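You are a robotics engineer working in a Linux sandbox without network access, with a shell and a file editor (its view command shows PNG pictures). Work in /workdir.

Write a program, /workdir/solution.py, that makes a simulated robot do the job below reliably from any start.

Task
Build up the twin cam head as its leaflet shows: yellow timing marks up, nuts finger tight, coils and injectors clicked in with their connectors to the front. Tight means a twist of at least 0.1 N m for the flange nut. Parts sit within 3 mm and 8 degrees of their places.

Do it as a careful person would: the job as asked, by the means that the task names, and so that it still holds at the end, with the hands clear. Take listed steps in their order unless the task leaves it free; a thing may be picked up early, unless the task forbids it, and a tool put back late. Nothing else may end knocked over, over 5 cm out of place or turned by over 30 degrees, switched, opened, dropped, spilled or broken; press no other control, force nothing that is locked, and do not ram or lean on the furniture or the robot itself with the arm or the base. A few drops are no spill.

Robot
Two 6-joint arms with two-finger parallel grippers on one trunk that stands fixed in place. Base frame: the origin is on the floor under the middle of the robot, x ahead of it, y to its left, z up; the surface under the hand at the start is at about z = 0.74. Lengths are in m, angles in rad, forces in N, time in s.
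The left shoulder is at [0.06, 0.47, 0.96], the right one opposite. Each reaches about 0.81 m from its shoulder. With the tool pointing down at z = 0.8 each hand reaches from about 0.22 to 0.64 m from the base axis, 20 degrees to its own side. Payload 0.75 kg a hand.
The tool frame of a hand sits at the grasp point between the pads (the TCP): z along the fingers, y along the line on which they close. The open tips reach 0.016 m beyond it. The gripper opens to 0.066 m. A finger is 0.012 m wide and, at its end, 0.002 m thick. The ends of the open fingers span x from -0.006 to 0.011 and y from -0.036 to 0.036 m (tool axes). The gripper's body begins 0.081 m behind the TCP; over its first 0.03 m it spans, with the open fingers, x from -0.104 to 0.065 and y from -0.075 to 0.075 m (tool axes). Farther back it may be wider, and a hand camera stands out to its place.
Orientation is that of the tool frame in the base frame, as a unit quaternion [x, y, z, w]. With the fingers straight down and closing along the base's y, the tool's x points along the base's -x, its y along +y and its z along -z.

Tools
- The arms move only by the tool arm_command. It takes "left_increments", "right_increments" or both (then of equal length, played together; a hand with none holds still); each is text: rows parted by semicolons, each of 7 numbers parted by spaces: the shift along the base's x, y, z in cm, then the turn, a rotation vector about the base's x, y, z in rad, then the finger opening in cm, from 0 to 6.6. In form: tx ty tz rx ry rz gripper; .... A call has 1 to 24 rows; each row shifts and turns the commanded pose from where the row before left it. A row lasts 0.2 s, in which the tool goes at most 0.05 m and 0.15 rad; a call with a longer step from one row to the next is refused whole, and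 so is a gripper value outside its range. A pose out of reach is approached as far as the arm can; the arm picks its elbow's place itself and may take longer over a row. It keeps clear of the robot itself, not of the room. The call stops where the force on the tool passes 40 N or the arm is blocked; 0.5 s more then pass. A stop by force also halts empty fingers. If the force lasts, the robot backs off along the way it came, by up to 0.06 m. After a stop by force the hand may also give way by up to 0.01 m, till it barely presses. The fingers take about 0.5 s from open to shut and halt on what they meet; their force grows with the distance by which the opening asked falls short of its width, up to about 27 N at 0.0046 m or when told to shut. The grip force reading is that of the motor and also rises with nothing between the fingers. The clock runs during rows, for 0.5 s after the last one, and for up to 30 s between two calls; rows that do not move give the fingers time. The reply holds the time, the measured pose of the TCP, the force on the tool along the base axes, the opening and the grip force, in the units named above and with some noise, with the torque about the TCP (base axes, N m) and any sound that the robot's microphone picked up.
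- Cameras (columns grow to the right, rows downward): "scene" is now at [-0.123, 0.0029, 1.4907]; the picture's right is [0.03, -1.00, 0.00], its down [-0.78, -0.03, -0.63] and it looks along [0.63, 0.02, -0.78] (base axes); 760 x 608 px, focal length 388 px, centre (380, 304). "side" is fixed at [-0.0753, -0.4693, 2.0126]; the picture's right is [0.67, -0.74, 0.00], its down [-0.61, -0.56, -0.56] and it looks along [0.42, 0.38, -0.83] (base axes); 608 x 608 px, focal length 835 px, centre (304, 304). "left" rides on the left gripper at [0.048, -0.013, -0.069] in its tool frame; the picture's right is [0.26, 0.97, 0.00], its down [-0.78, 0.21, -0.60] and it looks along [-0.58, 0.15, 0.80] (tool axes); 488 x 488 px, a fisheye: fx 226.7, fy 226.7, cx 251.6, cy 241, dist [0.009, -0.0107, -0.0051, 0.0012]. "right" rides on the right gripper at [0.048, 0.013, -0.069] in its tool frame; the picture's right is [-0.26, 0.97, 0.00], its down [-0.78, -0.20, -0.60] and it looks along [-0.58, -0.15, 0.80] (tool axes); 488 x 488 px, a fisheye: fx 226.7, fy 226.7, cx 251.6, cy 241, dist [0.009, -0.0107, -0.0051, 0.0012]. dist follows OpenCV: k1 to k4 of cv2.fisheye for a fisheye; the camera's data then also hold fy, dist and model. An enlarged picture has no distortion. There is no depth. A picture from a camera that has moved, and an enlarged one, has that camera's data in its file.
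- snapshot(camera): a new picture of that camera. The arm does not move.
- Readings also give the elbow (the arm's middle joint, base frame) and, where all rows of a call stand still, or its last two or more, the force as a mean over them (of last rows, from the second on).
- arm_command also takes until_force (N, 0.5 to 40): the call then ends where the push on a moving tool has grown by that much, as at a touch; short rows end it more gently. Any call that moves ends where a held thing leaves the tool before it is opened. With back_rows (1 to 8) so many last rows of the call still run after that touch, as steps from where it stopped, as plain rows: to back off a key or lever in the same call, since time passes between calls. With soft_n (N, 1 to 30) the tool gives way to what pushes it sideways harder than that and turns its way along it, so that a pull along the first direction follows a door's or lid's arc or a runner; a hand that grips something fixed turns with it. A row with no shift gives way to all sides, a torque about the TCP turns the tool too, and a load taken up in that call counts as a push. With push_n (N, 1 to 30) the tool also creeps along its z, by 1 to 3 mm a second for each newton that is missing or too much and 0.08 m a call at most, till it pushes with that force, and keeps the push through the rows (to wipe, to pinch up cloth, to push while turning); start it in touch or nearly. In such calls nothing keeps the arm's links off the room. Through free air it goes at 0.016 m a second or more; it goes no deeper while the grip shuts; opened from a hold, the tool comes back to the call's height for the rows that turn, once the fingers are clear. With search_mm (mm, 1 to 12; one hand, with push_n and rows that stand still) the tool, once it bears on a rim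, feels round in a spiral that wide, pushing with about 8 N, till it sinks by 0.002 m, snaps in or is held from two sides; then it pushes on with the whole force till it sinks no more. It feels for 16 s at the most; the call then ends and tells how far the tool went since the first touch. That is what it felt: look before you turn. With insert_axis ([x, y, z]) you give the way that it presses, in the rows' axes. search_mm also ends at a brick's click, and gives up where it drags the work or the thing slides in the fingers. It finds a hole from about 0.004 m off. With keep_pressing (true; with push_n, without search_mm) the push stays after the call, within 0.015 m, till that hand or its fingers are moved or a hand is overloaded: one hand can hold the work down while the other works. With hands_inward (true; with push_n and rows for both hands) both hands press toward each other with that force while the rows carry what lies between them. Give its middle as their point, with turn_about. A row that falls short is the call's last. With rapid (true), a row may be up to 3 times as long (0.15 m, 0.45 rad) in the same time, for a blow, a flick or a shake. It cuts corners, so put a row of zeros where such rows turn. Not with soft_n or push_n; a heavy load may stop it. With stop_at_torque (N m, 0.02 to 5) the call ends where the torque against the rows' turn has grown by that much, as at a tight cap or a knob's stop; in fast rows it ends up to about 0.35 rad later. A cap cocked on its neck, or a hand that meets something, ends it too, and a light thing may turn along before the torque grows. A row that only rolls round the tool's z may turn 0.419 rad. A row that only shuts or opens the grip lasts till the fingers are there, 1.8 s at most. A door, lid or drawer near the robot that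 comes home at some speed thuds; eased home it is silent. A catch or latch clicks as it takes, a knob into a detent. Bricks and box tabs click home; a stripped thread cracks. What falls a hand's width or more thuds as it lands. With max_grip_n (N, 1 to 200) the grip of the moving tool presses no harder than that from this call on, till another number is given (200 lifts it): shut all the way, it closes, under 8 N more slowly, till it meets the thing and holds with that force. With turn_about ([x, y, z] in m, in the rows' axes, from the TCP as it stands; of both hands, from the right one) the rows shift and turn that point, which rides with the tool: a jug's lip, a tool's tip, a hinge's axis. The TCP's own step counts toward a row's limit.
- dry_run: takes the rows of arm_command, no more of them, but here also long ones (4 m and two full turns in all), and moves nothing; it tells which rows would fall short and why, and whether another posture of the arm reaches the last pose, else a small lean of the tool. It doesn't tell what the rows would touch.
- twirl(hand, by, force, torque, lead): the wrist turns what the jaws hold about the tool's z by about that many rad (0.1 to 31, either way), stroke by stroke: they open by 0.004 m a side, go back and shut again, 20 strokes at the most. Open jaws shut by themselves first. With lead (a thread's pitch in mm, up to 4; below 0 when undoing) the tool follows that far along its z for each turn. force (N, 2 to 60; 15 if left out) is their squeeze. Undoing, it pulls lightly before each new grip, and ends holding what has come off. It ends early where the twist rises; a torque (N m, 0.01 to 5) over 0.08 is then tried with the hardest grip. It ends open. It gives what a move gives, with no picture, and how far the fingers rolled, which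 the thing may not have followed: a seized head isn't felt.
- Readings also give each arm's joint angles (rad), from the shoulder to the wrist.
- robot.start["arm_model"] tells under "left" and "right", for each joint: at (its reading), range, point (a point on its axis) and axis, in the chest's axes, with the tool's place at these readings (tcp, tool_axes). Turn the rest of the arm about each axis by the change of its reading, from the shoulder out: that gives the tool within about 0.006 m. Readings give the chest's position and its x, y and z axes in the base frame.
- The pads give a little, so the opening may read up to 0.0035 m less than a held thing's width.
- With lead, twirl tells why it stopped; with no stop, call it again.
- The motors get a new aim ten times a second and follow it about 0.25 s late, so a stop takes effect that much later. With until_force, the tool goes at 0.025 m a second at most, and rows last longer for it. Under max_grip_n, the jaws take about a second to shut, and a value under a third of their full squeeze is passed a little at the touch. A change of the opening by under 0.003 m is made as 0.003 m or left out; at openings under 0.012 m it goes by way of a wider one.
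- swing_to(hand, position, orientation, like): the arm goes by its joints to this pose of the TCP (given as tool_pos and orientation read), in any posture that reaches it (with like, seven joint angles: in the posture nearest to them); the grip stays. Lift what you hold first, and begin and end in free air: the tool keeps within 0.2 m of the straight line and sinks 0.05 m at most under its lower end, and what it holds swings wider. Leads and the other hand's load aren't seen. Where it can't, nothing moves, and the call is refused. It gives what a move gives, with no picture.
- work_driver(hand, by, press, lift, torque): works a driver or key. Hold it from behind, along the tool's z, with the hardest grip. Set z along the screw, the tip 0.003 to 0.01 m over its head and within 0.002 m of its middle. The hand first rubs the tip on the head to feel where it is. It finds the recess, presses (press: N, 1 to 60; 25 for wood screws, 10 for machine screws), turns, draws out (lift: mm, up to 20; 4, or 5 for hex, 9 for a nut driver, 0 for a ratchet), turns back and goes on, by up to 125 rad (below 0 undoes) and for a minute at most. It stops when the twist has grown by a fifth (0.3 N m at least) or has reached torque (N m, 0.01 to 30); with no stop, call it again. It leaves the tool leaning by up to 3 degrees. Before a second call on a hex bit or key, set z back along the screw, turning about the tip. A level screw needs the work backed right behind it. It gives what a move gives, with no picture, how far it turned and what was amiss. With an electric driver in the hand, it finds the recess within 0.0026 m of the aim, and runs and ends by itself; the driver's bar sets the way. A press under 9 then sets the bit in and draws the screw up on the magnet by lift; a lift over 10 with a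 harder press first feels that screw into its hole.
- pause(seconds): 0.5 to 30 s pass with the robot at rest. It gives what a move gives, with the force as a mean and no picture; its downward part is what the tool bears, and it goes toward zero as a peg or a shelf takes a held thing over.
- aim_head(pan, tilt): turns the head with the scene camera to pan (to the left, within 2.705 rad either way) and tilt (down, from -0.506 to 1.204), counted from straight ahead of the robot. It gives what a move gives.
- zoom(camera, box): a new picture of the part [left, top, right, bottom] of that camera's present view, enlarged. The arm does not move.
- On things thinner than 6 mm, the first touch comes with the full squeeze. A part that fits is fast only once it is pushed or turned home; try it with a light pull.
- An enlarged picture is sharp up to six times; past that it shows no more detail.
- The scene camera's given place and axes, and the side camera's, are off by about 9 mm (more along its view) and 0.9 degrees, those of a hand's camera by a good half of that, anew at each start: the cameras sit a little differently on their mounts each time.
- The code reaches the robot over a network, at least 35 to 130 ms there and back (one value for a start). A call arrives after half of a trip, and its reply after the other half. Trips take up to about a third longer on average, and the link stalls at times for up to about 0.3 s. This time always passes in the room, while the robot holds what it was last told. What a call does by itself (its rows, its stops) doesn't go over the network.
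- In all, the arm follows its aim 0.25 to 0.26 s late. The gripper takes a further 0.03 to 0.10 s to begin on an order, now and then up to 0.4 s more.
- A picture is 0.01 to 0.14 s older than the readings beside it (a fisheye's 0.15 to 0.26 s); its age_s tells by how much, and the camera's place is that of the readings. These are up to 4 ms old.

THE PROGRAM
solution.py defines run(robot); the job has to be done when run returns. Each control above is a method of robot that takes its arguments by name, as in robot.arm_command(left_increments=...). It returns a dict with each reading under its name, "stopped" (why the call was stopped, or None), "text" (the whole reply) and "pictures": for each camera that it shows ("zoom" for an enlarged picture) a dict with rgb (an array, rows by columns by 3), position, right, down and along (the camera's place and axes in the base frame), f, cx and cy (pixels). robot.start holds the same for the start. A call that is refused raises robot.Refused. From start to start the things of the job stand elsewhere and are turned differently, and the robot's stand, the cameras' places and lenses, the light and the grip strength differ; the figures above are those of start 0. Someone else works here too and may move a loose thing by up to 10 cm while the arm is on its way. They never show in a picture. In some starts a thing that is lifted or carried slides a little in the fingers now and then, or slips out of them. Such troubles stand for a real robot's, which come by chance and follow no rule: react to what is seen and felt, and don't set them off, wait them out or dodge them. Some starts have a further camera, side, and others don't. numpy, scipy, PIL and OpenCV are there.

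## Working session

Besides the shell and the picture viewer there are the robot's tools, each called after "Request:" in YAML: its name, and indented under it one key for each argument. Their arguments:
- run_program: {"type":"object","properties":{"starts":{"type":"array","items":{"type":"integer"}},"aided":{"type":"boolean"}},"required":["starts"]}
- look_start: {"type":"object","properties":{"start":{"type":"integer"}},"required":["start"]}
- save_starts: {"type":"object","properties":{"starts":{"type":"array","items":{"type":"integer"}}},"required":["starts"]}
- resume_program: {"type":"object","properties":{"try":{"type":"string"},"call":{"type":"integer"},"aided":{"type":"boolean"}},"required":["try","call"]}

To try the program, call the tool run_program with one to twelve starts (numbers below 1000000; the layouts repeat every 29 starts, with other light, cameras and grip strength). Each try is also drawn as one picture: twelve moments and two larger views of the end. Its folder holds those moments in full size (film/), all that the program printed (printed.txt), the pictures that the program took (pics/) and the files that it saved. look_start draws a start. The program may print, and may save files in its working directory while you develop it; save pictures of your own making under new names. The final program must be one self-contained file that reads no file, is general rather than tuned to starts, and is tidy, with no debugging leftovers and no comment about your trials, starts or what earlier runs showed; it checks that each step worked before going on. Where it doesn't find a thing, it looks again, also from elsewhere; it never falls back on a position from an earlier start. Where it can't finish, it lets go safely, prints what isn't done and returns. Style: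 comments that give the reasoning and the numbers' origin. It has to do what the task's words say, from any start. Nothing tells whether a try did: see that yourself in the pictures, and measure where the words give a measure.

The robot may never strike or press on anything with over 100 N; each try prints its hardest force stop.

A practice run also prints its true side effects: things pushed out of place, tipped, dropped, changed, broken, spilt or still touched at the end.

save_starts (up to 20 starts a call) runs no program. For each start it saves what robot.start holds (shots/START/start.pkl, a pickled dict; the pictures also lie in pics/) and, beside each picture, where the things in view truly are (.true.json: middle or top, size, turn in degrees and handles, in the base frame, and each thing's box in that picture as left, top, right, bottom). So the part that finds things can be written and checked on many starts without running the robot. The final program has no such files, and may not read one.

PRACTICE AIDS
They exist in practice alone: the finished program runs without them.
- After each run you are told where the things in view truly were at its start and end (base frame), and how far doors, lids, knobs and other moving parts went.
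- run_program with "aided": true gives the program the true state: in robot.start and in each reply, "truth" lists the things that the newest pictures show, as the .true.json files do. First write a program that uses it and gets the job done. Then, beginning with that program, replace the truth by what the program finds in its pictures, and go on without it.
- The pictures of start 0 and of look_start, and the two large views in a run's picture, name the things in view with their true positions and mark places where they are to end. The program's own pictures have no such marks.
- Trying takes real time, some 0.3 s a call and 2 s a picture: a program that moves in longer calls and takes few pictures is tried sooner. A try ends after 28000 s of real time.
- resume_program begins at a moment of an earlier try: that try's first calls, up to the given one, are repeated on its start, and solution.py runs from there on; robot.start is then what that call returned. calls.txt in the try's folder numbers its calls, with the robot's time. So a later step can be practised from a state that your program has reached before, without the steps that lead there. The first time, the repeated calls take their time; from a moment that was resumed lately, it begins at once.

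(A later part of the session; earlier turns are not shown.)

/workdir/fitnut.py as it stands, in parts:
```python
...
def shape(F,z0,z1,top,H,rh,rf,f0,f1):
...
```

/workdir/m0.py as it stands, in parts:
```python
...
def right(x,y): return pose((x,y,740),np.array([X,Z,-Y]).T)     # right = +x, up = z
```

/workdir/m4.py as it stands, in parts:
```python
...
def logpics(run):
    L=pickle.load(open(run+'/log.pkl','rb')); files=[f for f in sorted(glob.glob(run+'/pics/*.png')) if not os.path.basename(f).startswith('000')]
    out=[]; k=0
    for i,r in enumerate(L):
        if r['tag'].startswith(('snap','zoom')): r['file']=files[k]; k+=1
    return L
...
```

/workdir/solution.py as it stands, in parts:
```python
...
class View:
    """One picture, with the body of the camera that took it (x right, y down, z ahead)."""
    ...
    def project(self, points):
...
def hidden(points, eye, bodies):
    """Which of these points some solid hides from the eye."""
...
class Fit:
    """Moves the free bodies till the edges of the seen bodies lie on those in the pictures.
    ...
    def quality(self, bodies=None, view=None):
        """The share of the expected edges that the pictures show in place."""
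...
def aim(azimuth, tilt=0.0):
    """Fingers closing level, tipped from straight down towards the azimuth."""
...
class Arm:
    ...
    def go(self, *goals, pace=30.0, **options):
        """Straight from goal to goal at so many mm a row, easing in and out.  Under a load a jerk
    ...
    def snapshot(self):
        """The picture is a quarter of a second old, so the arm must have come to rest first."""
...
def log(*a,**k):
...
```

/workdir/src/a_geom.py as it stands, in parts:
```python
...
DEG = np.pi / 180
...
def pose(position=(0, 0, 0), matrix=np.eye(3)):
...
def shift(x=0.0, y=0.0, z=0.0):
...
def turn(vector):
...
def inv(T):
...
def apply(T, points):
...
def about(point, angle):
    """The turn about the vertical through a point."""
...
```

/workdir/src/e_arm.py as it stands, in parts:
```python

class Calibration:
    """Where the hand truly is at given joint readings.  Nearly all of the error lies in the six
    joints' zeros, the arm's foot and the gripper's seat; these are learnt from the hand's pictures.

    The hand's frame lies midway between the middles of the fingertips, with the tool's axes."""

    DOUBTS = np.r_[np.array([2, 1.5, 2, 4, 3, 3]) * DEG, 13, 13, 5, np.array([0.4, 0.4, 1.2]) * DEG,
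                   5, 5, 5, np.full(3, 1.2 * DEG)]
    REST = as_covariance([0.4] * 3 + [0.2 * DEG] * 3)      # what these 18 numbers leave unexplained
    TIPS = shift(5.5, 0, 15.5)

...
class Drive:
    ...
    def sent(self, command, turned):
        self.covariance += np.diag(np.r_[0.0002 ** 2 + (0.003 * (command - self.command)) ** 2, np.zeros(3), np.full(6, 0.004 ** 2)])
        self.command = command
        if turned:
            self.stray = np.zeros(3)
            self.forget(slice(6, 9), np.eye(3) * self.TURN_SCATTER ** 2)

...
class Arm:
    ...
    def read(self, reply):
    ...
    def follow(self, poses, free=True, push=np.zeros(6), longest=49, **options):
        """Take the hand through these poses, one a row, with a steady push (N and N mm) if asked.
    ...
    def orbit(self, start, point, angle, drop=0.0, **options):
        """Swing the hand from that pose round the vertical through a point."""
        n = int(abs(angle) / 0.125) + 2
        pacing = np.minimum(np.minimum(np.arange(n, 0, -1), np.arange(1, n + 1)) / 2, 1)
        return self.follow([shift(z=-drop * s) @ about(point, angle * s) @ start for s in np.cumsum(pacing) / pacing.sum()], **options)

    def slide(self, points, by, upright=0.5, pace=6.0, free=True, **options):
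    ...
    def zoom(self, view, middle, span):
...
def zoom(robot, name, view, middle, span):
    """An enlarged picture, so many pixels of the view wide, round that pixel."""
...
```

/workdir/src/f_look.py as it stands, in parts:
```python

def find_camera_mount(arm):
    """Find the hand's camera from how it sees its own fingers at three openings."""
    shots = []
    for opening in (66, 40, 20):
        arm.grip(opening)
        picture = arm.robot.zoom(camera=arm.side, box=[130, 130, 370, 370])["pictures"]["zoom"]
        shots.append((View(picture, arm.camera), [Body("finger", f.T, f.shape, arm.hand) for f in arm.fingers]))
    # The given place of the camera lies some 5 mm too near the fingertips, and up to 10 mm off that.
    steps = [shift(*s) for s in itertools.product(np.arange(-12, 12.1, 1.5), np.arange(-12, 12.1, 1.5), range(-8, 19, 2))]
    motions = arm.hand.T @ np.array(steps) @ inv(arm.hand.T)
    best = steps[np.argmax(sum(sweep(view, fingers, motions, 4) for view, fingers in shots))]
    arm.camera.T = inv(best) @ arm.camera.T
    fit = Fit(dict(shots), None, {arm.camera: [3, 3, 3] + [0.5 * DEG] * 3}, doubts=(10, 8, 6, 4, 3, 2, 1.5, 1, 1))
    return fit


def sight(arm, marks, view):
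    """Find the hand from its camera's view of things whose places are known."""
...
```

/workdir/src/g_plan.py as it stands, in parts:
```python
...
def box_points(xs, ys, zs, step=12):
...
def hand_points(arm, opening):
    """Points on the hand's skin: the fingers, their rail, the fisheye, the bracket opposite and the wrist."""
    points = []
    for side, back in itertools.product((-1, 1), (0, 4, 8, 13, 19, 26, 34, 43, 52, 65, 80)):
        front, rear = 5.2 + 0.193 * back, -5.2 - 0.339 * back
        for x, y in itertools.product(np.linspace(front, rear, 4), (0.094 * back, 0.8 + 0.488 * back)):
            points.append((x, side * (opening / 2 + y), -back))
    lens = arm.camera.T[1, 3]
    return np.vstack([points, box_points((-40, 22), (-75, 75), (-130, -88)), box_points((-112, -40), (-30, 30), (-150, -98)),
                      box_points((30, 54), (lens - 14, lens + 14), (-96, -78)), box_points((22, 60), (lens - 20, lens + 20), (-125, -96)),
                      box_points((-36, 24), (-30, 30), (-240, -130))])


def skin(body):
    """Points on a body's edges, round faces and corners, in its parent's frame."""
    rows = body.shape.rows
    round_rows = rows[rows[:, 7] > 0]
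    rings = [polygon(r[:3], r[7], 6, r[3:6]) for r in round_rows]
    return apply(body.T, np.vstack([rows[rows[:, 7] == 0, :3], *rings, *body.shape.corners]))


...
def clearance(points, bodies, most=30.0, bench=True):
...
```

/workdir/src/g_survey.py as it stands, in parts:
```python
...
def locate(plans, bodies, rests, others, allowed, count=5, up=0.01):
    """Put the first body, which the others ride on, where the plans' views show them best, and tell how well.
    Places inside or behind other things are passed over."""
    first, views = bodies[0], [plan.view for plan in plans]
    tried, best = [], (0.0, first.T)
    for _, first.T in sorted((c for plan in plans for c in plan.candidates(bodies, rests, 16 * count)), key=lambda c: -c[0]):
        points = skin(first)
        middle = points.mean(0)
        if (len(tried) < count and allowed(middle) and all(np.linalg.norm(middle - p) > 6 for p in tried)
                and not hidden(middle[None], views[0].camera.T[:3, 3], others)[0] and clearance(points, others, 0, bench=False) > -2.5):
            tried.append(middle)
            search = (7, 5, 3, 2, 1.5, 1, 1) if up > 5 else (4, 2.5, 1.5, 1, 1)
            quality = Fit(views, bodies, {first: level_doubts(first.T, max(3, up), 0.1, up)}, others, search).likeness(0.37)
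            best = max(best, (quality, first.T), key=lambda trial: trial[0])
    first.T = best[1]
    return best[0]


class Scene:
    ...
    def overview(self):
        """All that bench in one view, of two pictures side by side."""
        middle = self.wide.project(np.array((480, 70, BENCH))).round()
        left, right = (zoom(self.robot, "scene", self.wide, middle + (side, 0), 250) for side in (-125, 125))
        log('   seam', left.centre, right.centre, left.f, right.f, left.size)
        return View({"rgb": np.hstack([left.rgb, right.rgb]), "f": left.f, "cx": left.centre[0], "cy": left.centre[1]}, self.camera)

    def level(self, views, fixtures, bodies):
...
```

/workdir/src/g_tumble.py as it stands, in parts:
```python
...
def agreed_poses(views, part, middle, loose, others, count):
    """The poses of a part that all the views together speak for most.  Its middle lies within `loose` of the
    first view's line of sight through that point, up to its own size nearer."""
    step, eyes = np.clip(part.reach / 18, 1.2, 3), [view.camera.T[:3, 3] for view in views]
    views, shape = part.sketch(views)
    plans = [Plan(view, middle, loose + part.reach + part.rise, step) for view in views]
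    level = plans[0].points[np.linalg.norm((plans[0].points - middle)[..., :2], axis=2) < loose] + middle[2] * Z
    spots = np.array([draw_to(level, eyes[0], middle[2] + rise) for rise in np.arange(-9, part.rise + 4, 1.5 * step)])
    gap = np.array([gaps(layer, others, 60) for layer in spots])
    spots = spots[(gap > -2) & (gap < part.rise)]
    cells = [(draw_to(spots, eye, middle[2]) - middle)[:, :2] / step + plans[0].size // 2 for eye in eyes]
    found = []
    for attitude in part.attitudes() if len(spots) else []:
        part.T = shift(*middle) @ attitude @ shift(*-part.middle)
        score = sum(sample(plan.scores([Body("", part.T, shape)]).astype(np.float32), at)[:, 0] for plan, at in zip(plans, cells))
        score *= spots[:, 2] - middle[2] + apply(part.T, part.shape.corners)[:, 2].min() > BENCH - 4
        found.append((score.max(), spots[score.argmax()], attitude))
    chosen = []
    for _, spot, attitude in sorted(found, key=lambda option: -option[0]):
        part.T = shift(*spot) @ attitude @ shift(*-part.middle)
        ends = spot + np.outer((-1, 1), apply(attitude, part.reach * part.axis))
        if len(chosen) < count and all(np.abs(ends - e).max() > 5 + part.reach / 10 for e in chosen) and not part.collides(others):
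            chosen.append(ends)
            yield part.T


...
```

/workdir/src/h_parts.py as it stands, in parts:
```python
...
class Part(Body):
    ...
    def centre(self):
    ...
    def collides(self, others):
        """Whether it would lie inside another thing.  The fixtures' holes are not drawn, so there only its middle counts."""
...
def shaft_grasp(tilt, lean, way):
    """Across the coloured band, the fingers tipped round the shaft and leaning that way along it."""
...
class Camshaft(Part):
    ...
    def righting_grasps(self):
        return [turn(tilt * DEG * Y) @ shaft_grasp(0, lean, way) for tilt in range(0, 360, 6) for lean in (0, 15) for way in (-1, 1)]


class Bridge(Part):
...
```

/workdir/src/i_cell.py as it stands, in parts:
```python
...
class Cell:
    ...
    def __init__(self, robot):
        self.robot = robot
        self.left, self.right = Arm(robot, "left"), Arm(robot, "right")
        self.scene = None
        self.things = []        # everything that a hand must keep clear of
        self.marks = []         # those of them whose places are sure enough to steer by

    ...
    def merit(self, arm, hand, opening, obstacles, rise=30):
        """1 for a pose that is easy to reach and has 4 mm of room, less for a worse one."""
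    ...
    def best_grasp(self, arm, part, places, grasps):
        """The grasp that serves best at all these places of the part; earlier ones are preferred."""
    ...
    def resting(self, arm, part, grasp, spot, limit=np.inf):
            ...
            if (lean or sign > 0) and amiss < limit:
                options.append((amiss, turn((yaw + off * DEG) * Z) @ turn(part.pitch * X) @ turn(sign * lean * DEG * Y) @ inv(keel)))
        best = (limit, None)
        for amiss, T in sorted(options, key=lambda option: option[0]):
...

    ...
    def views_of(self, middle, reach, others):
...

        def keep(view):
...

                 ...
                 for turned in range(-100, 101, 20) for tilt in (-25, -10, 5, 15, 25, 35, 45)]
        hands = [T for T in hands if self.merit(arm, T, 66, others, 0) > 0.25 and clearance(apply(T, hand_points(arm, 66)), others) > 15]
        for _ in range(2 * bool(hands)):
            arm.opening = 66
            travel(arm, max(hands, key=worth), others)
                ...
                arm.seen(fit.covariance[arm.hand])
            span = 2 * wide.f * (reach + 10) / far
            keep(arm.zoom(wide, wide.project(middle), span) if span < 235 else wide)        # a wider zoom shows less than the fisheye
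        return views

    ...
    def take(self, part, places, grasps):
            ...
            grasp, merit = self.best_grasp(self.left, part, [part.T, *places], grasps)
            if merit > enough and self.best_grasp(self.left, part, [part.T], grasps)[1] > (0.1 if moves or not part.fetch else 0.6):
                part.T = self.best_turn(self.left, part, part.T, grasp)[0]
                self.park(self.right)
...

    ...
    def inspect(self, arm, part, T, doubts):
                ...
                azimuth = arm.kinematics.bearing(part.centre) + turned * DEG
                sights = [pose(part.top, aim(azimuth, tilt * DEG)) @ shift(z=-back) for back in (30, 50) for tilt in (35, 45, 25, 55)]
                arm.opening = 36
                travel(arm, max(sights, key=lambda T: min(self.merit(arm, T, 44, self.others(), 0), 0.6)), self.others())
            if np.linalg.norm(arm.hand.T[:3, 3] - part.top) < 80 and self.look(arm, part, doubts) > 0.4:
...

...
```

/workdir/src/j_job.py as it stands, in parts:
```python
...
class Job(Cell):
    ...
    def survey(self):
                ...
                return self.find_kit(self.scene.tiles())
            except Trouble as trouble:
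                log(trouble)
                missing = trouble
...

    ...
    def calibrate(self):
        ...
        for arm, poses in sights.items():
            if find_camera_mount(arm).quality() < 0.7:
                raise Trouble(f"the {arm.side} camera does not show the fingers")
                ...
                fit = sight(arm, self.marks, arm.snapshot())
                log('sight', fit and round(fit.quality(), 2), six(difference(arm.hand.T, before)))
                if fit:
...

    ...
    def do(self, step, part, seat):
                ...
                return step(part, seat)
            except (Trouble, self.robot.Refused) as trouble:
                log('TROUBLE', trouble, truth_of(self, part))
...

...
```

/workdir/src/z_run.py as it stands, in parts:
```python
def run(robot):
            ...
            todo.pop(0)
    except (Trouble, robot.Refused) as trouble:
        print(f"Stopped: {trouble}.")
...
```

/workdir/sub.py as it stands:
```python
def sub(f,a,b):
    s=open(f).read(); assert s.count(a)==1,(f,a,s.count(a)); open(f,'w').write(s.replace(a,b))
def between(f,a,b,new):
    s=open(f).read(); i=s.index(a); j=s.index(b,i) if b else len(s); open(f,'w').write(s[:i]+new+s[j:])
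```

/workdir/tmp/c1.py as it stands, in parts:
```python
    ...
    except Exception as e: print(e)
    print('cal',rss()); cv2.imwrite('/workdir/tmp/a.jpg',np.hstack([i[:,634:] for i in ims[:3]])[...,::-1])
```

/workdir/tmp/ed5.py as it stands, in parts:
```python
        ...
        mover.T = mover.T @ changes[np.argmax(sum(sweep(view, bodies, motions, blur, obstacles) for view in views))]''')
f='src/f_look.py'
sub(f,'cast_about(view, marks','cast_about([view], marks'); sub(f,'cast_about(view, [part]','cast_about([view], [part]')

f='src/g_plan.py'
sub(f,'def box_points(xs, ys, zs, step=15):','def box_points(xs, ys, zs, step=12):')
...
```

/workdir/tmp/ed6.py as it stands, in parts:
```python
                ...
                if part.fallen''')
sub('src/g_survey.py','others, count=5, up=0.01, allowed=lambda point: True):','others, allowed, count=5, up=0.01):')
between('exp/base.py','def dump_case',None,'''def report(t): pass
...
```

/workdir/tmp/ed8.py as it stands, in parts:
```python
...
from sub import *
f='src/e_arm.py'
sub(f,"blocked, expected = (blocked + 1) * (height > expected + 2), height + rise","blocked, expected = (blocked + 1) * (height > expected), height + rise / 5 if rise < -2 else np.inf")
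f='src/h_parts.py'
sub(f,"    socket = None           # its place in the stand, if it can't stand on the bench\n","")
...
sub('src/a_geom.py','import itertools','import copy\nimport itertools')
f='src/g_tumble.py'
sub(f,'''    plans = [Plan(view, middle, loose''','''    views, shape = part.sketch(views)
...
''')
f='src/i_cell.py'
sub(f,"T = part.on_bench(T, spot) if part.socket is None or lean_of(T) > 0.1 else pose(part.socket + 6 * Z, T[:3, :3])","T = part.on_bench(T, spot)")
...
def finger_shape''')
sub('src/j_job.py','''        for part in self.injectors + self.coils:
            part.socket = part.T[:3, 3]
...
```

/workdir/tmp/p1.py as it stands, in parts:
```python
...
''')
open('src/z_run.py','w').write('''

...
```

```bash
cd /workdir && sed -n 60,92p src/a_geom.py; sed -n 40,199p src/c_shapes.py; cat src/d_kin.py; grep -n "#\|\"\"\"" tmp/final.py | grep -i "trial\|start \|starts\|run \|runs\|test\|earlier\|tried" 
```

```text
def yaw_of(T):
    return np.arctan2(T[1, 0], T[0, 0])


def wrap(angle, period=2 * np.pi):
    return (angle + period / 2) % period - period / 2


def lean_of(T):
    """Angle between a pose's z and the vertical."""
    return np.arccos(np.clip(T[2, 2], -1, 1))


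def squared(matrix):
    """The rotation nearest to a matrix of rounded numbers."""
    u, _, vt = np.linalg.svd(matrix)
    return u @ vt


def difference(A, B):
    """The shift and the turn, in the room's axes, that take pose B to pose A."""
    return np.r_[A[:3, 3] - B[:3, 3], rotvec(A[:3, :3] @ B[:3, :3].T)]


def moved(T, by):
    return pose(T[:3, 3] + by[:3], rot(by[3:]) @ T[:3, :3])


def about(point, angle):
    """The turn about the vertical through a point."""
    return shift(*point) @ turn(angle * Z) @ shift(*-np.array(point))
    for side in (-1, 1):
        s.outline(rectangle((side * LABEL_X - 8, side * LABEL_X + 8), (-38, 38), DECK))
        ys = sorted((side * 86, side * 104))        # a bearing wall with its two saddles
        s.box((-80, 80), ys, (DECK, 98), edges=False)
        for xs in ((-80, -57.6), (-32.4, 32.4), (57.6, 80)):
            s.box(xs, ys, (98, SADDLE), edges=False)
            s.outline(rectangle(xs, ys, SADDLE))
        for y in ys:
            s.line((-80, y, DECK), (-80, y, SADDLE))
    ys = (-118, -111)                               # the red plate, slotted for the camshafts' tails
    s.box((-66, 66), ys, (60, 99), edges=False)
    for xs in ((-66, -51.3), (-38.6, 38.6), (51.3, 66)):
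        s.box(xs, ys, (99, 114.2), edges=False)
        s.outline(rectangle(xs, ys, 114.2))
    s.outline([(-66, -118, 114), (-66, -118, 60), (66, -118, 60), (66, -118, 114)], closed=False)
    s.outline([(-66, -111, 114), (-66, -111, 60), (-66, -118, 60)], closed=False)
    return s.done()


def tray_shape():
    s = Shape(5)
    s.slab((-52, 52), (-106, 106), (0, 6.4), 5)
    return s.done()


def stand_shape():
    """The stand of the coils and injectors."""
    s = Shape(5)
    s.slab((-22, 22), (-106, 106), (0, 19.2), 5)
    return s.done()


def cradle_shape():
    """The cradle of the camshafts."""
    s = Shape(5)
    s.box((-55.8, 55.8), (-100, 100), (0, 3), edges=False)
    s.outline(rectangle((-55.8, 55.8), (-100, 100), 3))
    for ys in ((-100, -90), (90, 100)):
        s.box((-56, 56), ys, (3, 21), edges=False)
        for xs in ((-56, -44.6), (-19.4, 19.4), (44.6, 56)):
            s.box(xs, ys, (21, 33.8), edges=False)
            s.outline(rectangle(xs, ys, 33.8))
        for y in ys:
            s.line((-56, y, 3), (-56, y, 33.8))
    return s.done()


def tappet_shape():
    """Origin in the middle of its foot."""
    s = Shape(2.5)
    s.rod(0.7 * Z, (TAPPET_HEIGHT - 0.3) * Z, 13.95)
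    s.circle(TAPPET_HEIGHT * Z, 10)         # the shim
    return s.done()


def camshaft_shape():
    """Origin in the middle of the coloured band, y towards the sprocket, z to the timing mark."""
    s = Shape(3)
    s.rod(-11 * Y, 11 * Y, 10.5)
    for side in (-1, 1):
        for a, b in ((11.5, 19.7), (32.3, 55.7), (68.3, 80)):
            s.rod(side * a * Y, side * b * Y, 10.4, rims=(False, False))
        s.rod(side * 80 * Y, side * 84 * Y, 14.5)                               # thrust collar
        s.rod(side * 85 * Y, side * 104.6 * Y, 11.3, rims=(False, True))        # journal
        heel = [(side * 15.2 * np.cos(a), 0, 15.2 * np.sin(a)) for a in np.linspace(-2.1, 2.1, 9)]
        nose = [(side * (6.7 * np.cos(a) - 16), 0, 6.7 * np.sin(a)) for a in np.linspace(2.1, 4.18, 4)]
        for middle in (side * 26, side * 62):
            ring = np.array(heel + nose) + (middle - 6.3) * Y
            s.prism(ring, 12.6 * Y, edges=False)
            s.outline(ring)
            s.outline(ring + 12.6 * Y)
    s.rod(105 * Y, 118 * Y, 10.4, rims=(False, False))
    s.rod(118 * Y, 126 * Y, 28, rims=(False, False), sides=False)               # sprocket
    s.outline(rectangle((-3, 3), (117.7, 126.3), 29.3))                         # timing mark
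    s.box((-4.1, 4.1), (-122, -108), (-10, 10))                                 # flat tail
    return s.done()


def bridge_shape():
    """Origin in the middle of its underside, x along it."""
    s = Shape(4)
    s.box((-80, 80), (-9, 9), (0, BRIDGE_HEIGHT), edges=False)
    s.outline(rectangle((-80, 80), (-9, 9), BRIDGE_HEIGHT))
    for end in (-1, 1):
        for z in (0, BRIDGE_HEIGHT):
            s.circle((end * 70, 0, z), 4.3)
        for x in (33, 57, 80):
            s.line((end * x, -9, 0), (end * x, 9, 0))
        for y in (-9, 9):
            s.outline([(end * 45 + 12 * np.cos(a), y, 12 * np.sin(a)) for a in np.linspace(0, np.pi, 6)], closed=False)
            s.line((end * 80, y, 0), (end * 80, y, BRIDGE_HEIGHT))
            s.line((end * 57, y, 0), (end * 80, y, 0))
            s.line((0, y, 0), (end * 33, y, 0))
    return s.done()


def nut_shape():
    """Origin under the flange; two of its flats face along y."""
    s = Shape(1.8)
    ring, rise = polygon(1.7 * Z, NUT_FLATS / np.sqrt(3), 6), 11 * Z
    s.prism(ring, rise, edges=False)
    for corner in ring:
        s.line(corner, corner + rise)
    s.outline(polygon(12.9 * Z, 12 / np.sqrt(3), 6))       # the top, inside its chamfer
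    for z in (0, NUT_HEIGHT):
        s.circle(z * Z, 4.75)
    s.rod(0.2 * Z, 1.35 * Z, 8.6, sides=False)
    return s.done()


def injector_shape():
    """Origin in the middle of its top; the connector points along -x."""
    s = Shape(2)
    s.rod(-10 * Z, 0 * Z, 5.9, rims=(False, True), sides=False)
    s.rod(-6.4 * Z, -3.4 * Z, 6.7, sides=False)                     # upper sealing ring
    s.rod(-45.1 * Z, -12.1 * Z, 8.85, rims=(False, False))          # the body, and its chamfered ends
    s.rod(-45.8 * Z, -11.4 * Z, 7.9, sides=False)
    s.box((-21, -8), (-6.5, 6.5), (-26.9, -16.1))
    s.rod(-62.2 * Z, -45.8 * Z, 6.7, rims=(False, False))           # the nozzle, and its tip
    s.rod(-INJECTOR_LENGTH * Z, -62.2 * Z, 5.4, rims=(True, False), sides=False)
    for z in (-54.2, -52.7):                                        # lower sealing ring
        s.circle(z * Z, 6.8)
    return s.done()


def coil_shape():
    """Origin in the middle of its top; the connector points along -x."""
    s = Shape(3)
    s.box((-14.5, 14.5), (-14.5, 14.5), (-20, -0.7), edges=False)
    s.outline(rectangle((-13, 13), (-13, 13), 0))
    s.box((-29, -14.5), (-8.5, 8.5), (-16.1, -5.5))
    s.rod(-43.5 * Z, -20 * Z, 13.35, rims=(True, False))
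    s.rod(-COIL_LENGTH * Z, -43.5 * Z, 10.5, rims=(True, False))
    return s.done()


def lump_shape():
    """It stands for a thing that was felt but not seen."""
    s = Shape(10)
    s.box((-25, 25), (-25, 25), (0, 30))
    return s.done()


def finger_shape(side):
    """The finger on that side of the hand's y; origin in the middle of its tip's inner edge."""
    def section(back):
        return np.array([(5.2 + 0.193 * back, side * 0.094 * back, -back),
                         (5.2 + 0.193 * back, side * (0.4 + 0.488 * back), -back),
                         (-5.2 - 0.339 * back, side * (0.4 + 0.488 * back), -back),
                         (-5.2 - 0.339 * back, side * 0.094 * back, -back)])
    s = Shape(2)
    tip, middle, root = section(0), section(38), section(52)
    for a, b in ((tip[1], middle[1]), (tip[3], middle[3]), (tip[0], tip[3])):
        s.line(a, b)
    for x in (2.7, -8.5):       # the window in the finger
        s.line((-1.4, side * 1.8, -17.7), (x, side * 3.8, -38))
    s.solid(tip + (0, -side * 0.4, 0.4), root + (0.6, -side * 0.4, 0))
    s.solid(root, root - 45 * Z)
    s.rod((4, side * 20, -58), (4, side * 35, -58), 16, rims=(False, False), sides=False)      # the boss at its root
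    return s.done()


# ---------------------------------------------------------------- kinematics

JOINTS = [0, 1, 3, 4, 5, 6]     # the readings list seven joints, of which this arm has six
DOWN = np.diag([-1.0, 1.0, -1.0])


def aim(azimuth, tilt=0.0):
    """Fingers closing level, tipped from straight down towards the azimuth."""
    return rot(azimuth * Z) @ rot(-tilt * Y) @ DOWN


def azimuth_of(hand):
    return np.arctan2(-hand[0, 1], hand[1, 1])


class Kinematics:
    def __init__(self, model, chest):
        self.at = np.array(model["at"])[JOINTS]
        self.low, self.high = np.array(model["range"])[JOINTS].T
        self.points = apply(chest, np.array(model["point"])[JOINTS] * 1000)
        self.axes = unit(np.array(model["axis"])[JOINTS]) @ chest[:3, :3].T
        self.crosses = np.array([np.cross(axis, np.eye(3)).T for axis in self.axes])
        self.tool = chest @ pose(np.array(model["tcp"]) * 1000, squared(np.array(model["tool_axes"]).T))
        self.shoulder = self.points[1]

    def bearing(self, point):
        return np.arctan2(*(point - self.shoulder)[1::-1])

    def chain(self, q):
        """The tool's pose at these joint angles, and a point on each joint's axis and its direction."""
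        T, points, axes = np.eye(4), [], []
        for point, axis, K, angle in zip(self.points, self.axes, self.crosses, q - self.at):
            points.append(apply(T, point))
            axes.append(T[:3, :3] @ axis)
            R = np.eye(3) + np.sin(angle) * K + (1 - np.cos(angle)) * K @ K
            T = T @ pose(point - R @ point, R)
        return T @ self.tool, np.array(points), np.array(axes)

    def forward(self, q):
        return self.chain(q)[0]

    def jacobian(self, q):
        T, points, axes = self.chain(q)
        return T, np.hstack([np.cross(axes, T[:3, 3] - points), axes]).T

    def inverse(self, goal, q):
        """Joint angles near q that reach the goal, or None."""
        q, weight = np.array(q, float), np.array([1, 1, 1, 200, 200, 200.0])
        for _ in range(60):
            T, J = self.jacobian(q)
            miss, J = weight * difference(goal, T), J * weight[:, None]
            if np.abs(miss).max() < 0.005:
                return q if np.all((q > self.low) & (q < self.high)) else None
            step = np.linalg.solve(J.T @ J + np.eye(6) * (0.01 + np.linalg.norm(miss)), J.T @ miss)
            q += step / max(1, np.abs(step).max() / 0.4)
        return None
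430:        """The quality, marked down where the pictures' edges run along the expected ones less well than `crisp`.
792:    middle is offset by the arm's weight.  The numbers come from a few hundred small test moves."""
1288:    come straight or run into its stop on the straight way across, the joints turn evenly instead."""
1556:    misses, tried = 0, ()   # how often a hand has come for it in vain, and in which poses
1789:        """The grasp that serves best at all these places of the part; earlier ones are preferred."""
```

```bash
cd /workdir && python3 - <<'E'
from sub import *
s=open('src/a_geom.py').read()
open('src/a_geom.py','w').write('''"""Builds the twin cam head in its leaflet's order: tappets, camshafts, bridges, nuts, injectors, coils.

The parts have about a millimetre of play, while the arms' readings are off by several and their joints stick.  So:
- every thing is found by fitting the edges of its shape to pictures (Shape, Fit, Plan);
- each hand finds itself the same way, from its camera's view of the kit (Calibration, sight);
- each move allows for the joints' sag and friction (Drive, Arm);
- each step ends with a look or a click that shows it worked, and is otherwise begun again from what is then to be
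  seen, which also brings back parts that have slipped or been moved (Cell, Job).
"""

'''+s)
sub('src/e_arm.py',"The numbers come from a few hundred small test moves.","The numbers are this type of arm's measured stiffness, sag and friction.")
sub('src/e_arm.py','''        self.covariance += np.diag(np.r_[0.0002 ** 2 + (0.003 * (command - self.command)) ** 2, np.zeros(3), np.full(6, 0.004 ** 2)])
''','''        drift = 0.0002 ** 2 + (0.003 * (command - self.command)) ** 2
        self.covariance += np.diag(np.r_[drift, np.zeros(3), np.full(6, 0.004 ** 2)])
''')
sub('src/e_arm.py','''        return self.follow([shift(z=-drop * s) @ about(point, angle * s) @ start for s in np.cumsum(pacing) / pacing.sum()], **options)
''','''        poses = [shift(z=-drop * s) @ about(point, angle * s) @ start for s in np.cumsum(pacing) / pacing.sum()]
        return self.follow(poses, **options)
''')
between('src/g_plan.py','    return np.vstack([points, box_points((-40, 22)','\n\n\ndef skin','''    boxes = [((-40, 22), (-75, 75), (-130, -88)),
             ((30, 54), (lens - 14, lens + 14), (-96, -78)), ((22, 60), (lens - 20, lens + 20), (-125, -96)),
             ((-112, -40), (-30, 30), (-150, -98)),
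             ((-36, 24), (-30, 30), (-240, -130))]
    return np.vstack([points, *(box_points(*box) for box in boxes)])''')
sub('src/g_survey.py','''                and not hidden(middle[None], views[0].camera.T[:3, 3], others)[0] and clearance(points, others, 0, bench=False) > -2.5):
''','''                and not hidden(middle[None], views[0].camera.T[:3, 3], others)[0]
                and clearance(points, others, 0, bench=False) > -2.5):
''')
sub('src/g_survey.py','''        return View({"rgb": np.hstack([left.rgb, right.rgb]), "f": left.f, "cx": left.centre[0], "cy": left.centre[1]}, self.camera)
''','''        picture = {"rgb": np.hstack([left.rgb, right.rgb]), "f": left.f, "cx": left.centre[0], "cy": left.centre[1]}
        return View(picture, self.camera)
''')
sub('src/g_tumble.py','''        if len(chosen) < count and all(np.abs(ends - e).max() > 5 + part.reach / 10 for e in chosen) and not part.collides(others):
''','''        unlike = all(np.abs(ends - e).max() > 5 + part.reach / 10 for e in chosen)
        if len(chosen) < count and unlike and not part.collides(others):
''')
sub('src/h_parts.py','''        return [turn(tilt * DEG * Y) @ shaft_grasp(0, lean, way) for tilt in range(0, 360, 6) for lean in (0, 15) for way in (-1, 1)]
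''','''        return [turn(tilt * DEG * Y) @ shaft_grasp(0, lean, way)
                for tilt in range(0, 360, 6) for lean in (0, 15) for way in (-1, 1)]
''')
sub('src/i_cell.py','''                options.append((amiss, turn((yaw + off * DEG) * Z) @ turn(part.pitch * X) @ turn(sign * lean * DEG * Y) @ inv(keel)))
''','''                T = turn((yaw + off * DEG) * Z) @ turn(part.pitch * X) @ turn(sign * lean * DEG * Y) @ inv(keel)
                options.append((amiss, T))
''')
sub('src/i_cell.py','''        hands = [T for T in hands if self.merit(arm, T, 66, others, 0) > 0.25 and clearance(apply(T, hand_points(arm, 66)), others) > 15]
''','''        hands = [T for T in hands
                 if self.merit(arm, T, 66, others, 0) > 0.25 and clearance(apply(T, hand_points(arm, 66)), others) > 15]
''')
sub('src/i_cell.py','''            span = 2 * wide.f * (reach + 10) / far
            keep(arm.zoom(wide, wide.project(middle), span) if span < 235 else wide)        # a wider zoom shows less than the fisheye
''','''            span = 2 * wide.f * (reach + 10) / far      # beyond 235 px a zoom shows less than the fisheye
            keep(arm.zoom(wide, wide.project(middle), span) if span < 235 else wide)
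''')
sub('src/i_cell.py','''            if merit > enough and self.best_grasp(self.left, part, [part.T], grasps)[1] > (0.1 if moves or not part.fetch else 0.6):
''','''            least = 0.1 if moves or not part.fetch else 0.6     # rather than stretch for it, have it fetched
            if merit > enough and self.best_grasp(self.left, part, [part.T], grasps)[1] > least:
''')
sub('src/i_cell.py','''                sights = [pose(part.top, aim(azimuth, tilt * DEG)) @ shift(z=-back) for back in (30, 50) for tilt in (35, 45, 25, 55)]
''','''                sights = [pose(part.top, aim(azimuth, tilt * DEG)) @ shift(z=-back)
                          for back in (30, 50) for tilt in (35, 45, 25, 55)]
''')
sub('src/f_look.py','''    fit = Fit(dict(shots), None, {arm.camera: [3, 3, 3] + [0.5 * DEG] * 3}, doubts=(10, 8, 6, 4, 3, 2, 1.5, 1, 1))
    return fit
''','''    return Fit(dict(shots), None, {arm.camera: [3, 3, 3] + [0.5 * DEG] * 3}, doubts=(10, 8, 6, 4, 3, 2, 1.5, 1, 1))
''')
sub('src/f_look.py','''

def find_camera_mount''','''

# ---------------------------------------------------------------- looking with a hand's camera

def find_camera_mount''')
sub('src/e_arm.py','''

class Calibration:''','''

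# ---------------------------------------------------------------- the arms

class Calibration:''')
sub('src/i_cell.py','''        self.scene = None
''','''        self.setbacks = (Trouble, robot.Refused, ValueError)        # the last from a fit that has nothing to go by
        self.scene = None
''')
s=open('src/j_job.py').read().replace('except (Trouble, self.robot.Refused) as','except self.setbacks as').replace('except Trouble as trouble:\n                log','except self.setbacks as trouble:\n                log'); open('src/j_job.py','w').write(s)
sub('src/z_run.py','except (Trouble, robot.Refused) as','except job.setbacks as')
E
grep -n "except" src/*.py; python3 fin.py && md5sum solution.py && python3 -c "import solution" && awk 'length>126{print FNR": "$0}' solution.py
```

```text
src/j_job.py:21:            except self.setbacks as trouble:
src/j_job.py:292:            except self.setbacks as trouble:
src/j_job.py:315:            except self.setbacks as trouble:
src/z_run.py:12:    except job.setbacks as trouble:
undefined []
never read []
attr never read set()
 unused in agrees {'view'}
 unused in keel {'grasp'}
 unused in keel {'grasp'}
2521 lines; longest 130 over 130: 0 over 120: 38
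fca4632ad30cce71289d0f8d3fc42576  solution.py
1011:             if q is None or np.abs(q - path[-1]).max() > 0.9 or q[4] < min(0, self.q[4] - 0.1):     # the wrist must not fold over
1022:             drive.learn(self.q, np.sign(lead) * (gentle & (np.sign(lead) * (self.q - path[0]) > 0.003) & (np.abs(lead) >= band)))
1107:         (sag, band), lever = drive.slack(q), apply(self.hand.T, point) - self.hand.T[:3, 3] + T[:3, :3] @ Calibration.TIPS[:3, 3]
1185:         fit = Fit([view], marks, {arm.hand: doubt * (3 * widen) ** 2}, obstacles, (5, 4, 3, 2, 1.5, 1, 1), {arm.hand: believed})
1291:     poses = [moved(hand, np.r_[0, 0, 0, axis * angle * DEG]) for angle in (0, 3, -3, 6, -6, 10, -10, 15, -15, 21, -21, 28, -28)]
1489:         score = sum(sample(plan.scores([Body("", part.T, shape)]).astype(np.float32), at)[:, 0] for plan, at in zip(plans, cells))
1614:         self.askew = np.abs(corners - apply(self.T, self.shape.corners)).max() > 3 or clearance(corners, others, bench=False) < 0
1856:                 least = min(least, self.merit_at(arm, part, part.T, inv(part.T) @ backed(part.T @ grasp, back), opening - 1.5, 0))
1868:                 risk += sum(40 / (1 + np.sum((difference(part.T @ grasp, T) / np.repeat((20, 0.3), 3)) ** 2)) for T in part.tried)
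2342:             hands = [shift(z=z) @ seat @ turn(a * swing * DEG * Z) @ nut_grasp(tilt) for a, z in ((-0.5, 0), (0, 8), (0.5, 8))]
2413:                 height = max(height + np.clip(nut.T[2, 3] - foot[2] - 0.3 - height, -0.7, 0.7), 0)     # it looks 0.3 mm too high
2436:             self.put_in(arm, mouth, -part.length * Z, min(part.depth - 4, 19), (0.3, 0.1, 0.3, 0.002, 0.002, 0.005), within=0.5)
```

```bash
cd /workdir && python3 - <<'E'
from sub import *
sub('src/f_look.py','''at three openings."""
    shots = []
''','''at three openings, and tell whether that worked."""
    shots, given = [], arm.camera.T
''')
sub('src/f_look.py','''    arm.camera.T = inv(best) @ arm.camera.T
    return Fit(dict(shots), None, {arm.camera: [3, 3, 3] + [0.5 * DEG] * 3}, doubts=(10, 8, 6, 4, 3, 2, 1.5, 1, 1))
''','''    arm.camera.T = inv(best) @ given
    fit = Fit(dict(shots), None, {arm.camera: [3, 3, 3] + [0.5 * DEG] * 3}, doubts=(10, 8, 6, 4, 3, 2, 1.5, 1, 1))
    log('mount %.2f' % fit.quality())
    if fit.quality() < 0.7:
        arm.camera.T = given
    return fit.quality() >= 0.7
''')
between('src/j_job.py','            if find_camera_mount(arm).quality() < 0.7:','                log(\'sight\'','''            mounted, good = find_camera_mount(arm), 0
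            for *offset, azimuth, tilt in poses * 2:
                arm.opening = 36
                arm.go(pose(head + offset, aim(azimuth * DEG, tilt * DEG)))
                mounted = mounted or find_camera_mount(arm)     # now against another background
                before = arm.hand.T
                fit = sight(arm, self.marks, arm.snapshot()) if mounted else None
''')
E
python3 fin.py && md5sum solution.py && grep -n "def calibrate" -A24 solution.py
```

```text
undefined []
never read []
attr never read set()
 unused in agrees {'view'}
 unused in keel {'grasp'}
 unused in keel {'grasp'}
2524 lines; longest 130 over 130: 0 over 120: 38
99c79cddac03909ec578a21e01320d9a  solution.py
2258:    def calibrate(self):
2259-        """Teach each arm where its hand truly is, from its camera's views of the kit."""
2260-        head = self.head.T[:3, 3]
2261-        sights = {self.left: ((-145, 205, 190, -20, 15), (-65, 95, 190, -30, 35), (5, 25, 190, -45, 45)),
2262-                  self.right: ((-75, -225, 190, 45, 35), (-55, -375, 160, 15, 25), (-215, -165, 130, 35, 38))}
2263-        for arm, poses in sights.items():
2264-            mounted, good = find_camera_mount(arm), 0
2265-            for *offset, azimuth, tilt in poses * 2:
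2266-                arm.opening = 36
2267-                arm.go(pose(head + offset, aim(azimuth * DEG, tilt * DEG)))
2268-                mounted = mounted or find_camera_mount(arm)     # now against another background
2269-                fit = sight(arm, self.marks, arm.snapshot()) if mounted else None
2270-                if fit:
2271-                    arm.seen(fit.covariance[arm.hand])
2272-                    good += 1
2273-                if good == 3:
2274-                    break
2275-            else:
2276-                raise Trouble(f"the {arm.side} camera does not show the kit")
2277-            self.park(arm)
2278-
2279-    # -- the steps
2280-
2281-    def fit_tappet(self, tappet, seat):
2282-        """It is let go when 10 mm deep, and slides down the rest of its 13 mm."""
```

Request:
run_program:
  starts: [151,152]

```text
start 151: the program ran to its end; ended at 2702 s after 1464 calls; force stops 0; side effects: none; picture: runs/069_start151/film.png
truly, at the start (base frame, m): bucket tappet middle [0.525, 0.325, 0.755], turned -90.0 degrees; bucket tappet middle [0.525, 0.377, 0.755], turned -90.0 degrees; bucket tappet middle [0.525, 0.429, 0.755], turned -90.0 degrees; bucket tappet middle [0.525, 0.481, 0.755], turned -90.0 degrees; bucket tappet middle [0.581, 0.325, 0.755], turned -90.0 degrees; bucket tappet middle [0.581, 0.377, 0.755], turned -90.0 degrees; bucket tappet middle [0.581, 0.429, 0.755], turned -90.0 degrees; bucket tappet middle [0.581, 0.481, 0.755], turned -90.0 degrees; blue banded camshaft middle [0.619, -0.18, 0.773], turned -90.0 degrees; red banded camshaft middle [0.683, -0.18, 0.773], turned -90.0 degrees; bearing bridge middle [0.452, -0.143, 0.749], turned -11.0 degrees; bearing bridge middle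 [0.552, -0.128, 0.749], turned -3.0 degrees; flange nut middle [0.552, -0.242, 0.746], turned -109.0 degrees; flange nut middle [0.508, -0.203, 0.746], turned -100.0 degrees; flange nut middle [0.41, -0.251, 0.746], turned -121.0 degrees; flange nut middle [0.559, -0.326, 0.746], turned -81.0 degrees
truly, at the end (base frame, m): bucket tappet middle [0.55, 0.063, 0.823], turned -89.0 degrees; bucket tappet middle [0.55, 0.099, 0.823], turned 180.0 degrees; bucket tappet middle [0.55, 0.151, 0.823], turned -120.0 degrees; bucket tappet middle [0.55, 0.187, 0.823], turned -179.0 degrees; bucket tappet middle [0.64, 0.063, 0.823], turned -90.0 degrees; bucket tappet middle [0.64, 0.099, 0.823], turned 179.0 degrees; bucket tappet middle [0.64, 0.151, 0.823], turned -149.0 degrees; bucket tappet middle [0.64, 0.187, 0.823], turned -119.0 degrees; blue banded camshaft middle [0.55, 0.131, 0.85], turned -90.0 degrees; red banded camshaft middle [0.64, 0.13, 0.85], turned -90.0 degrees; bearing bridge middle [0.596, 0.03, 0.859], turned 90.0 degrees; bearing bridge middle [0.596, 0.22, 0.859], turned 90.0 degrees; flange nut middle [0.665, 0.22, 0.875], turned -1.0 degrees; flange nut middle [0.525, 0.03, 0.875], turned 33.0 degrees; flange nut middle [0.665, 0.03, 0.875], turned 49.0 degrees; flange nut middle [0.525, 0.22, 0.875], turned 48.0 degrees
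Setback: the bridge slipped out of the fingers.
Setback: the fingers do not get to the nut.
Setback: the fingers do not get to the nut.
Setback: the nut is not where it was.
The head is built.

start 152: the program ran to its end; ended at 2918 s after 1522 calls; force stops 0; side effects: none; picture: runs/069_start152/film.png
truly, at the start (base frame, m): bucket tappet middle [0.525, 0.325, 0.755], turned -90.0 degrees; bucket tappet middle [0.525, 0.377, 0.755], turned -90.0 degrees; bucket tappet middle [0.525, 0.429, 0.755], turned -90.0 degrees; bucket tappet middle [0.525, 0.481, 0.755], turned -90.0 degrees; bucket tappet middle [0.581, 0.325, 0.755], turned -90.0 degrees; bucket tappet middle [0.581, 0.377, 0.755], turned -90.0 degrees; bucket tappet middle [0.581, 0.429, 0.755], turned -90.0 degrees; bucket tappet middle [0.581, 0.481, 0.755], turned -90.0 degrees; blue banded camshaft middle [0.619, -0.18, 0.773], turned -90.0 degrees; red banded camshaft middle [0.683, -0.18, 0.773], turned -90.0 degrees; bearing bridge middle [0.436, -0.138, 0.749], turned 5.0 degrees; bearing bridge middle [0.496, -0.115, 0.749], turned -11.0 degrees; flange nut middle [0.559, -0.261, 0.746], turned -110.0 degrees; flange nut middle [0.557, -0.314, 0.746], turned -115.0 degrees; flange nut middle [0.463, -0.278, 0.746], turned -112.0 degrees; flange nut middle [0.407, -0.303, 0.746], turned -55.0 degrees
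truly, at the end (base frame, m): bucket tappet middle [0.55, 0.063, 0.823], turned -89.0 degrees; bucket tappet middle [0.55, 0.099, 0.823], turned -163.0 degrees; bucket tappet middle [0.55, 0.151, 0.823], turned -120.0 degrees; bucket tappet middle [0.55, 0.187, 0.823], turned -166.0 degrees; bucket tappet middle [0.64, 0.063, 0.823], turned -90.0 degrees; bucket tappet middle [0.64, 0.099, 0.823], turned -179.0 degrees; bucket tappet middle [0.64, 0.151, 0.823], turned -147.0 degrees; bucket tappet middle [0.64, 0.187, 0.823], turned -120.0 degrees; blue banded camshaft middle [0.55, 0.131, 0.85], turned -90.0 degrees; red banded camshaft middle [0.64, 0.13, 0.85], turned -90.0 degrees; bearing bridge middle [0.595, 0.03, 0.859], turned 90.0 degrees; bearing bridge middle [0.595, 0.22, 0.859], turned 90.0 degrees; flange nut middle [0.525, 0.22, 0.875], turned -13.0 degrees; flange nut middle [0.665, 0.22, 0.875], turned 61.0 degrees; flange nut middle [0.525, 0.03, 0.875], turned 31.0 degrees; flange nut middle [0.665, 0.03, 0.875], turned 107.0 degrees
Setback: the camshaft slipped out of the fingers.
Setback: the left arm was stopped on its way.
The head is built.
```

```bash
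cd /workdir && cp solution.py old/final_069.py; ls runs/069_start151 runs/069_start151/film; ls runs/069_start151/pics | sort -n | tail -12; python3 -c "
import cv2,glob
for f in sorted(glob.glob('runs/069_start151/film/*.png'))[-4:]: print(f,cv2.imread(f).shape)"; tail -3 runs/069_start151/calls.txt; grep -v "arm_command$\|zoom$\|snapshot$\|pause$" runs/069_start152/calls.txt | head
```

```text
runs/069_start151:
calls.txt
film
film.png
pics
printed.txt
solution.py

runs/069_start151/film:
00_0s.png
01_60s.png
02_116s.png
03_255s.png
04_403s.png
05_636s.png
06_873s.png
07_1075s.png
08_1324s.png
09_1816s.png
10_2240s.png
11_2702s.png
1490_left.json
1490_left.png
1493_left.json
1493_left.png
1514_left.json
1514_left.png
1515_zoom.json
1515_zoom.png
1532_left.json
1532_left.png
1533_zoom.json
1533_zoom.png
runs/069_start151/film/08_1324s.png (400, 640, 3)
runs/069_start151/film/09_1816s.png (400, 640, 3)
runs/069_start151/film/10_2240s.png (400, 640, 3)
runs/069_start151/film/11_2702s.png (400, 640, 3)
1462 2696.3 s snapshot
1463 2696.7 s zoom
1464 2702.4 s arm_command
3 10.3 s aim_head
```

```bash
cd /workdir && cat > tmp/ends.py <<'E'
"""Montage: for each run the last scene overview (cropped to the head) and the hand's last two pictures; then frees the disk."""
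import sys,os,glob,json,cv2,numpy as np
rows=[]
for run in sys.argv[1:]:
    if not os.path.exists(run+'/end.jpg'):
        fs=sorted(glob.glob(run+'/pics/*.png'),key=lambda f:int(os.path.basename(f).split('_')[0]))
        ims=[cv2.imread(f) for f in fs[-30:]]
        k=max(i for i,(f,im) in enumerate(zip(fs[-30:],ims)) if 'left' in f)
        sc=[im for im in ims if im.shape[1]==760]; ov=np.hstack(sc[-2:])[0:330,480:920]
        row=np.hstack([cv2.resize(ov,(587,440),interpolation=cv2.INTER_CUBIC),cv2.resize(ims[k],(440,440))])
        cv2.putText(row,os.path.basename(run),(5,20),0,0.7,(0,0,255),2); cv2.imwrite(run+'/end.jpg',row)
    rows.append(cv2.imread(run+'/end.jpg'))
if len(rows)%2 and len(rows)>2: rows.append(rows[0]*0)
cv2.imwrite('tmp/a.jpg',np.vstack(rows) if len(rows)<=2 else np.vstack([np.hstack(rows[i:i+2]) for i in range(0,len(rows),2)]))
E
python3 tmp/ends.py runs/069_*
```

```text
(no output)
```

View /workdir/tmp/a.jpg

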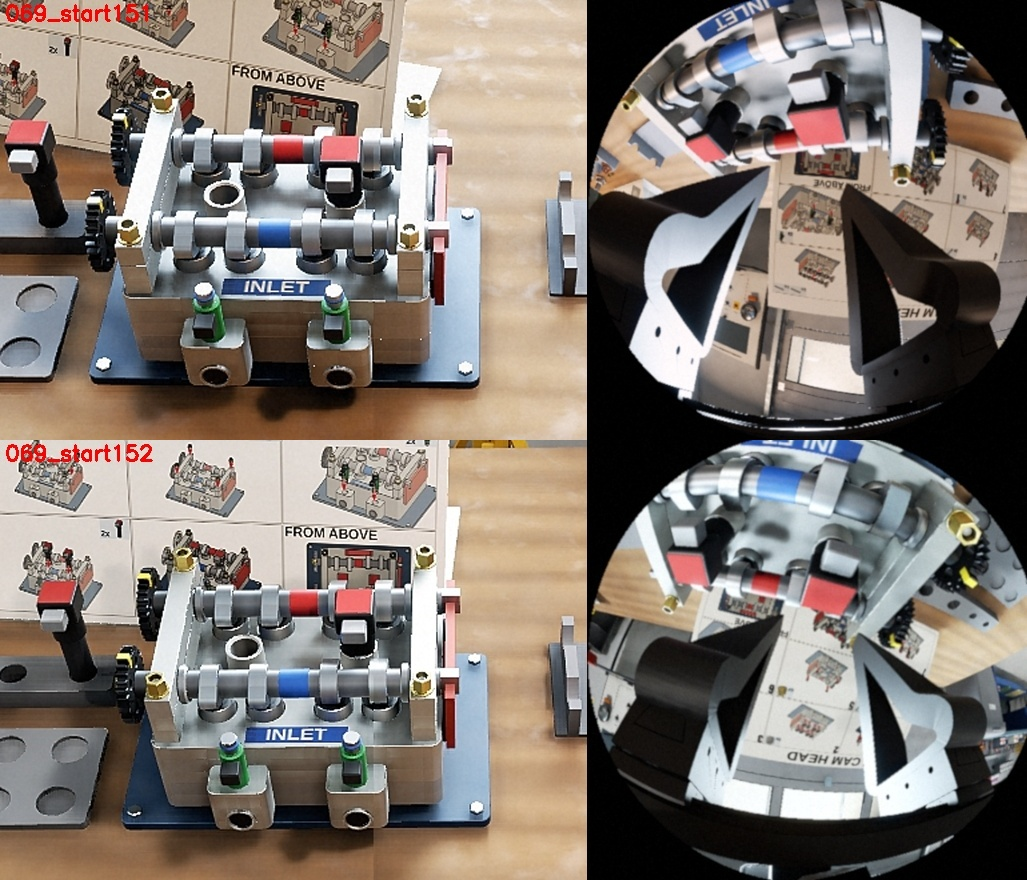

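```bash
cd /workdir && rm -rf runs/069_*/pics; md5sum solution.py
```

```text
99c79cddac03909ec578a21e01320d9a  solution.py
```

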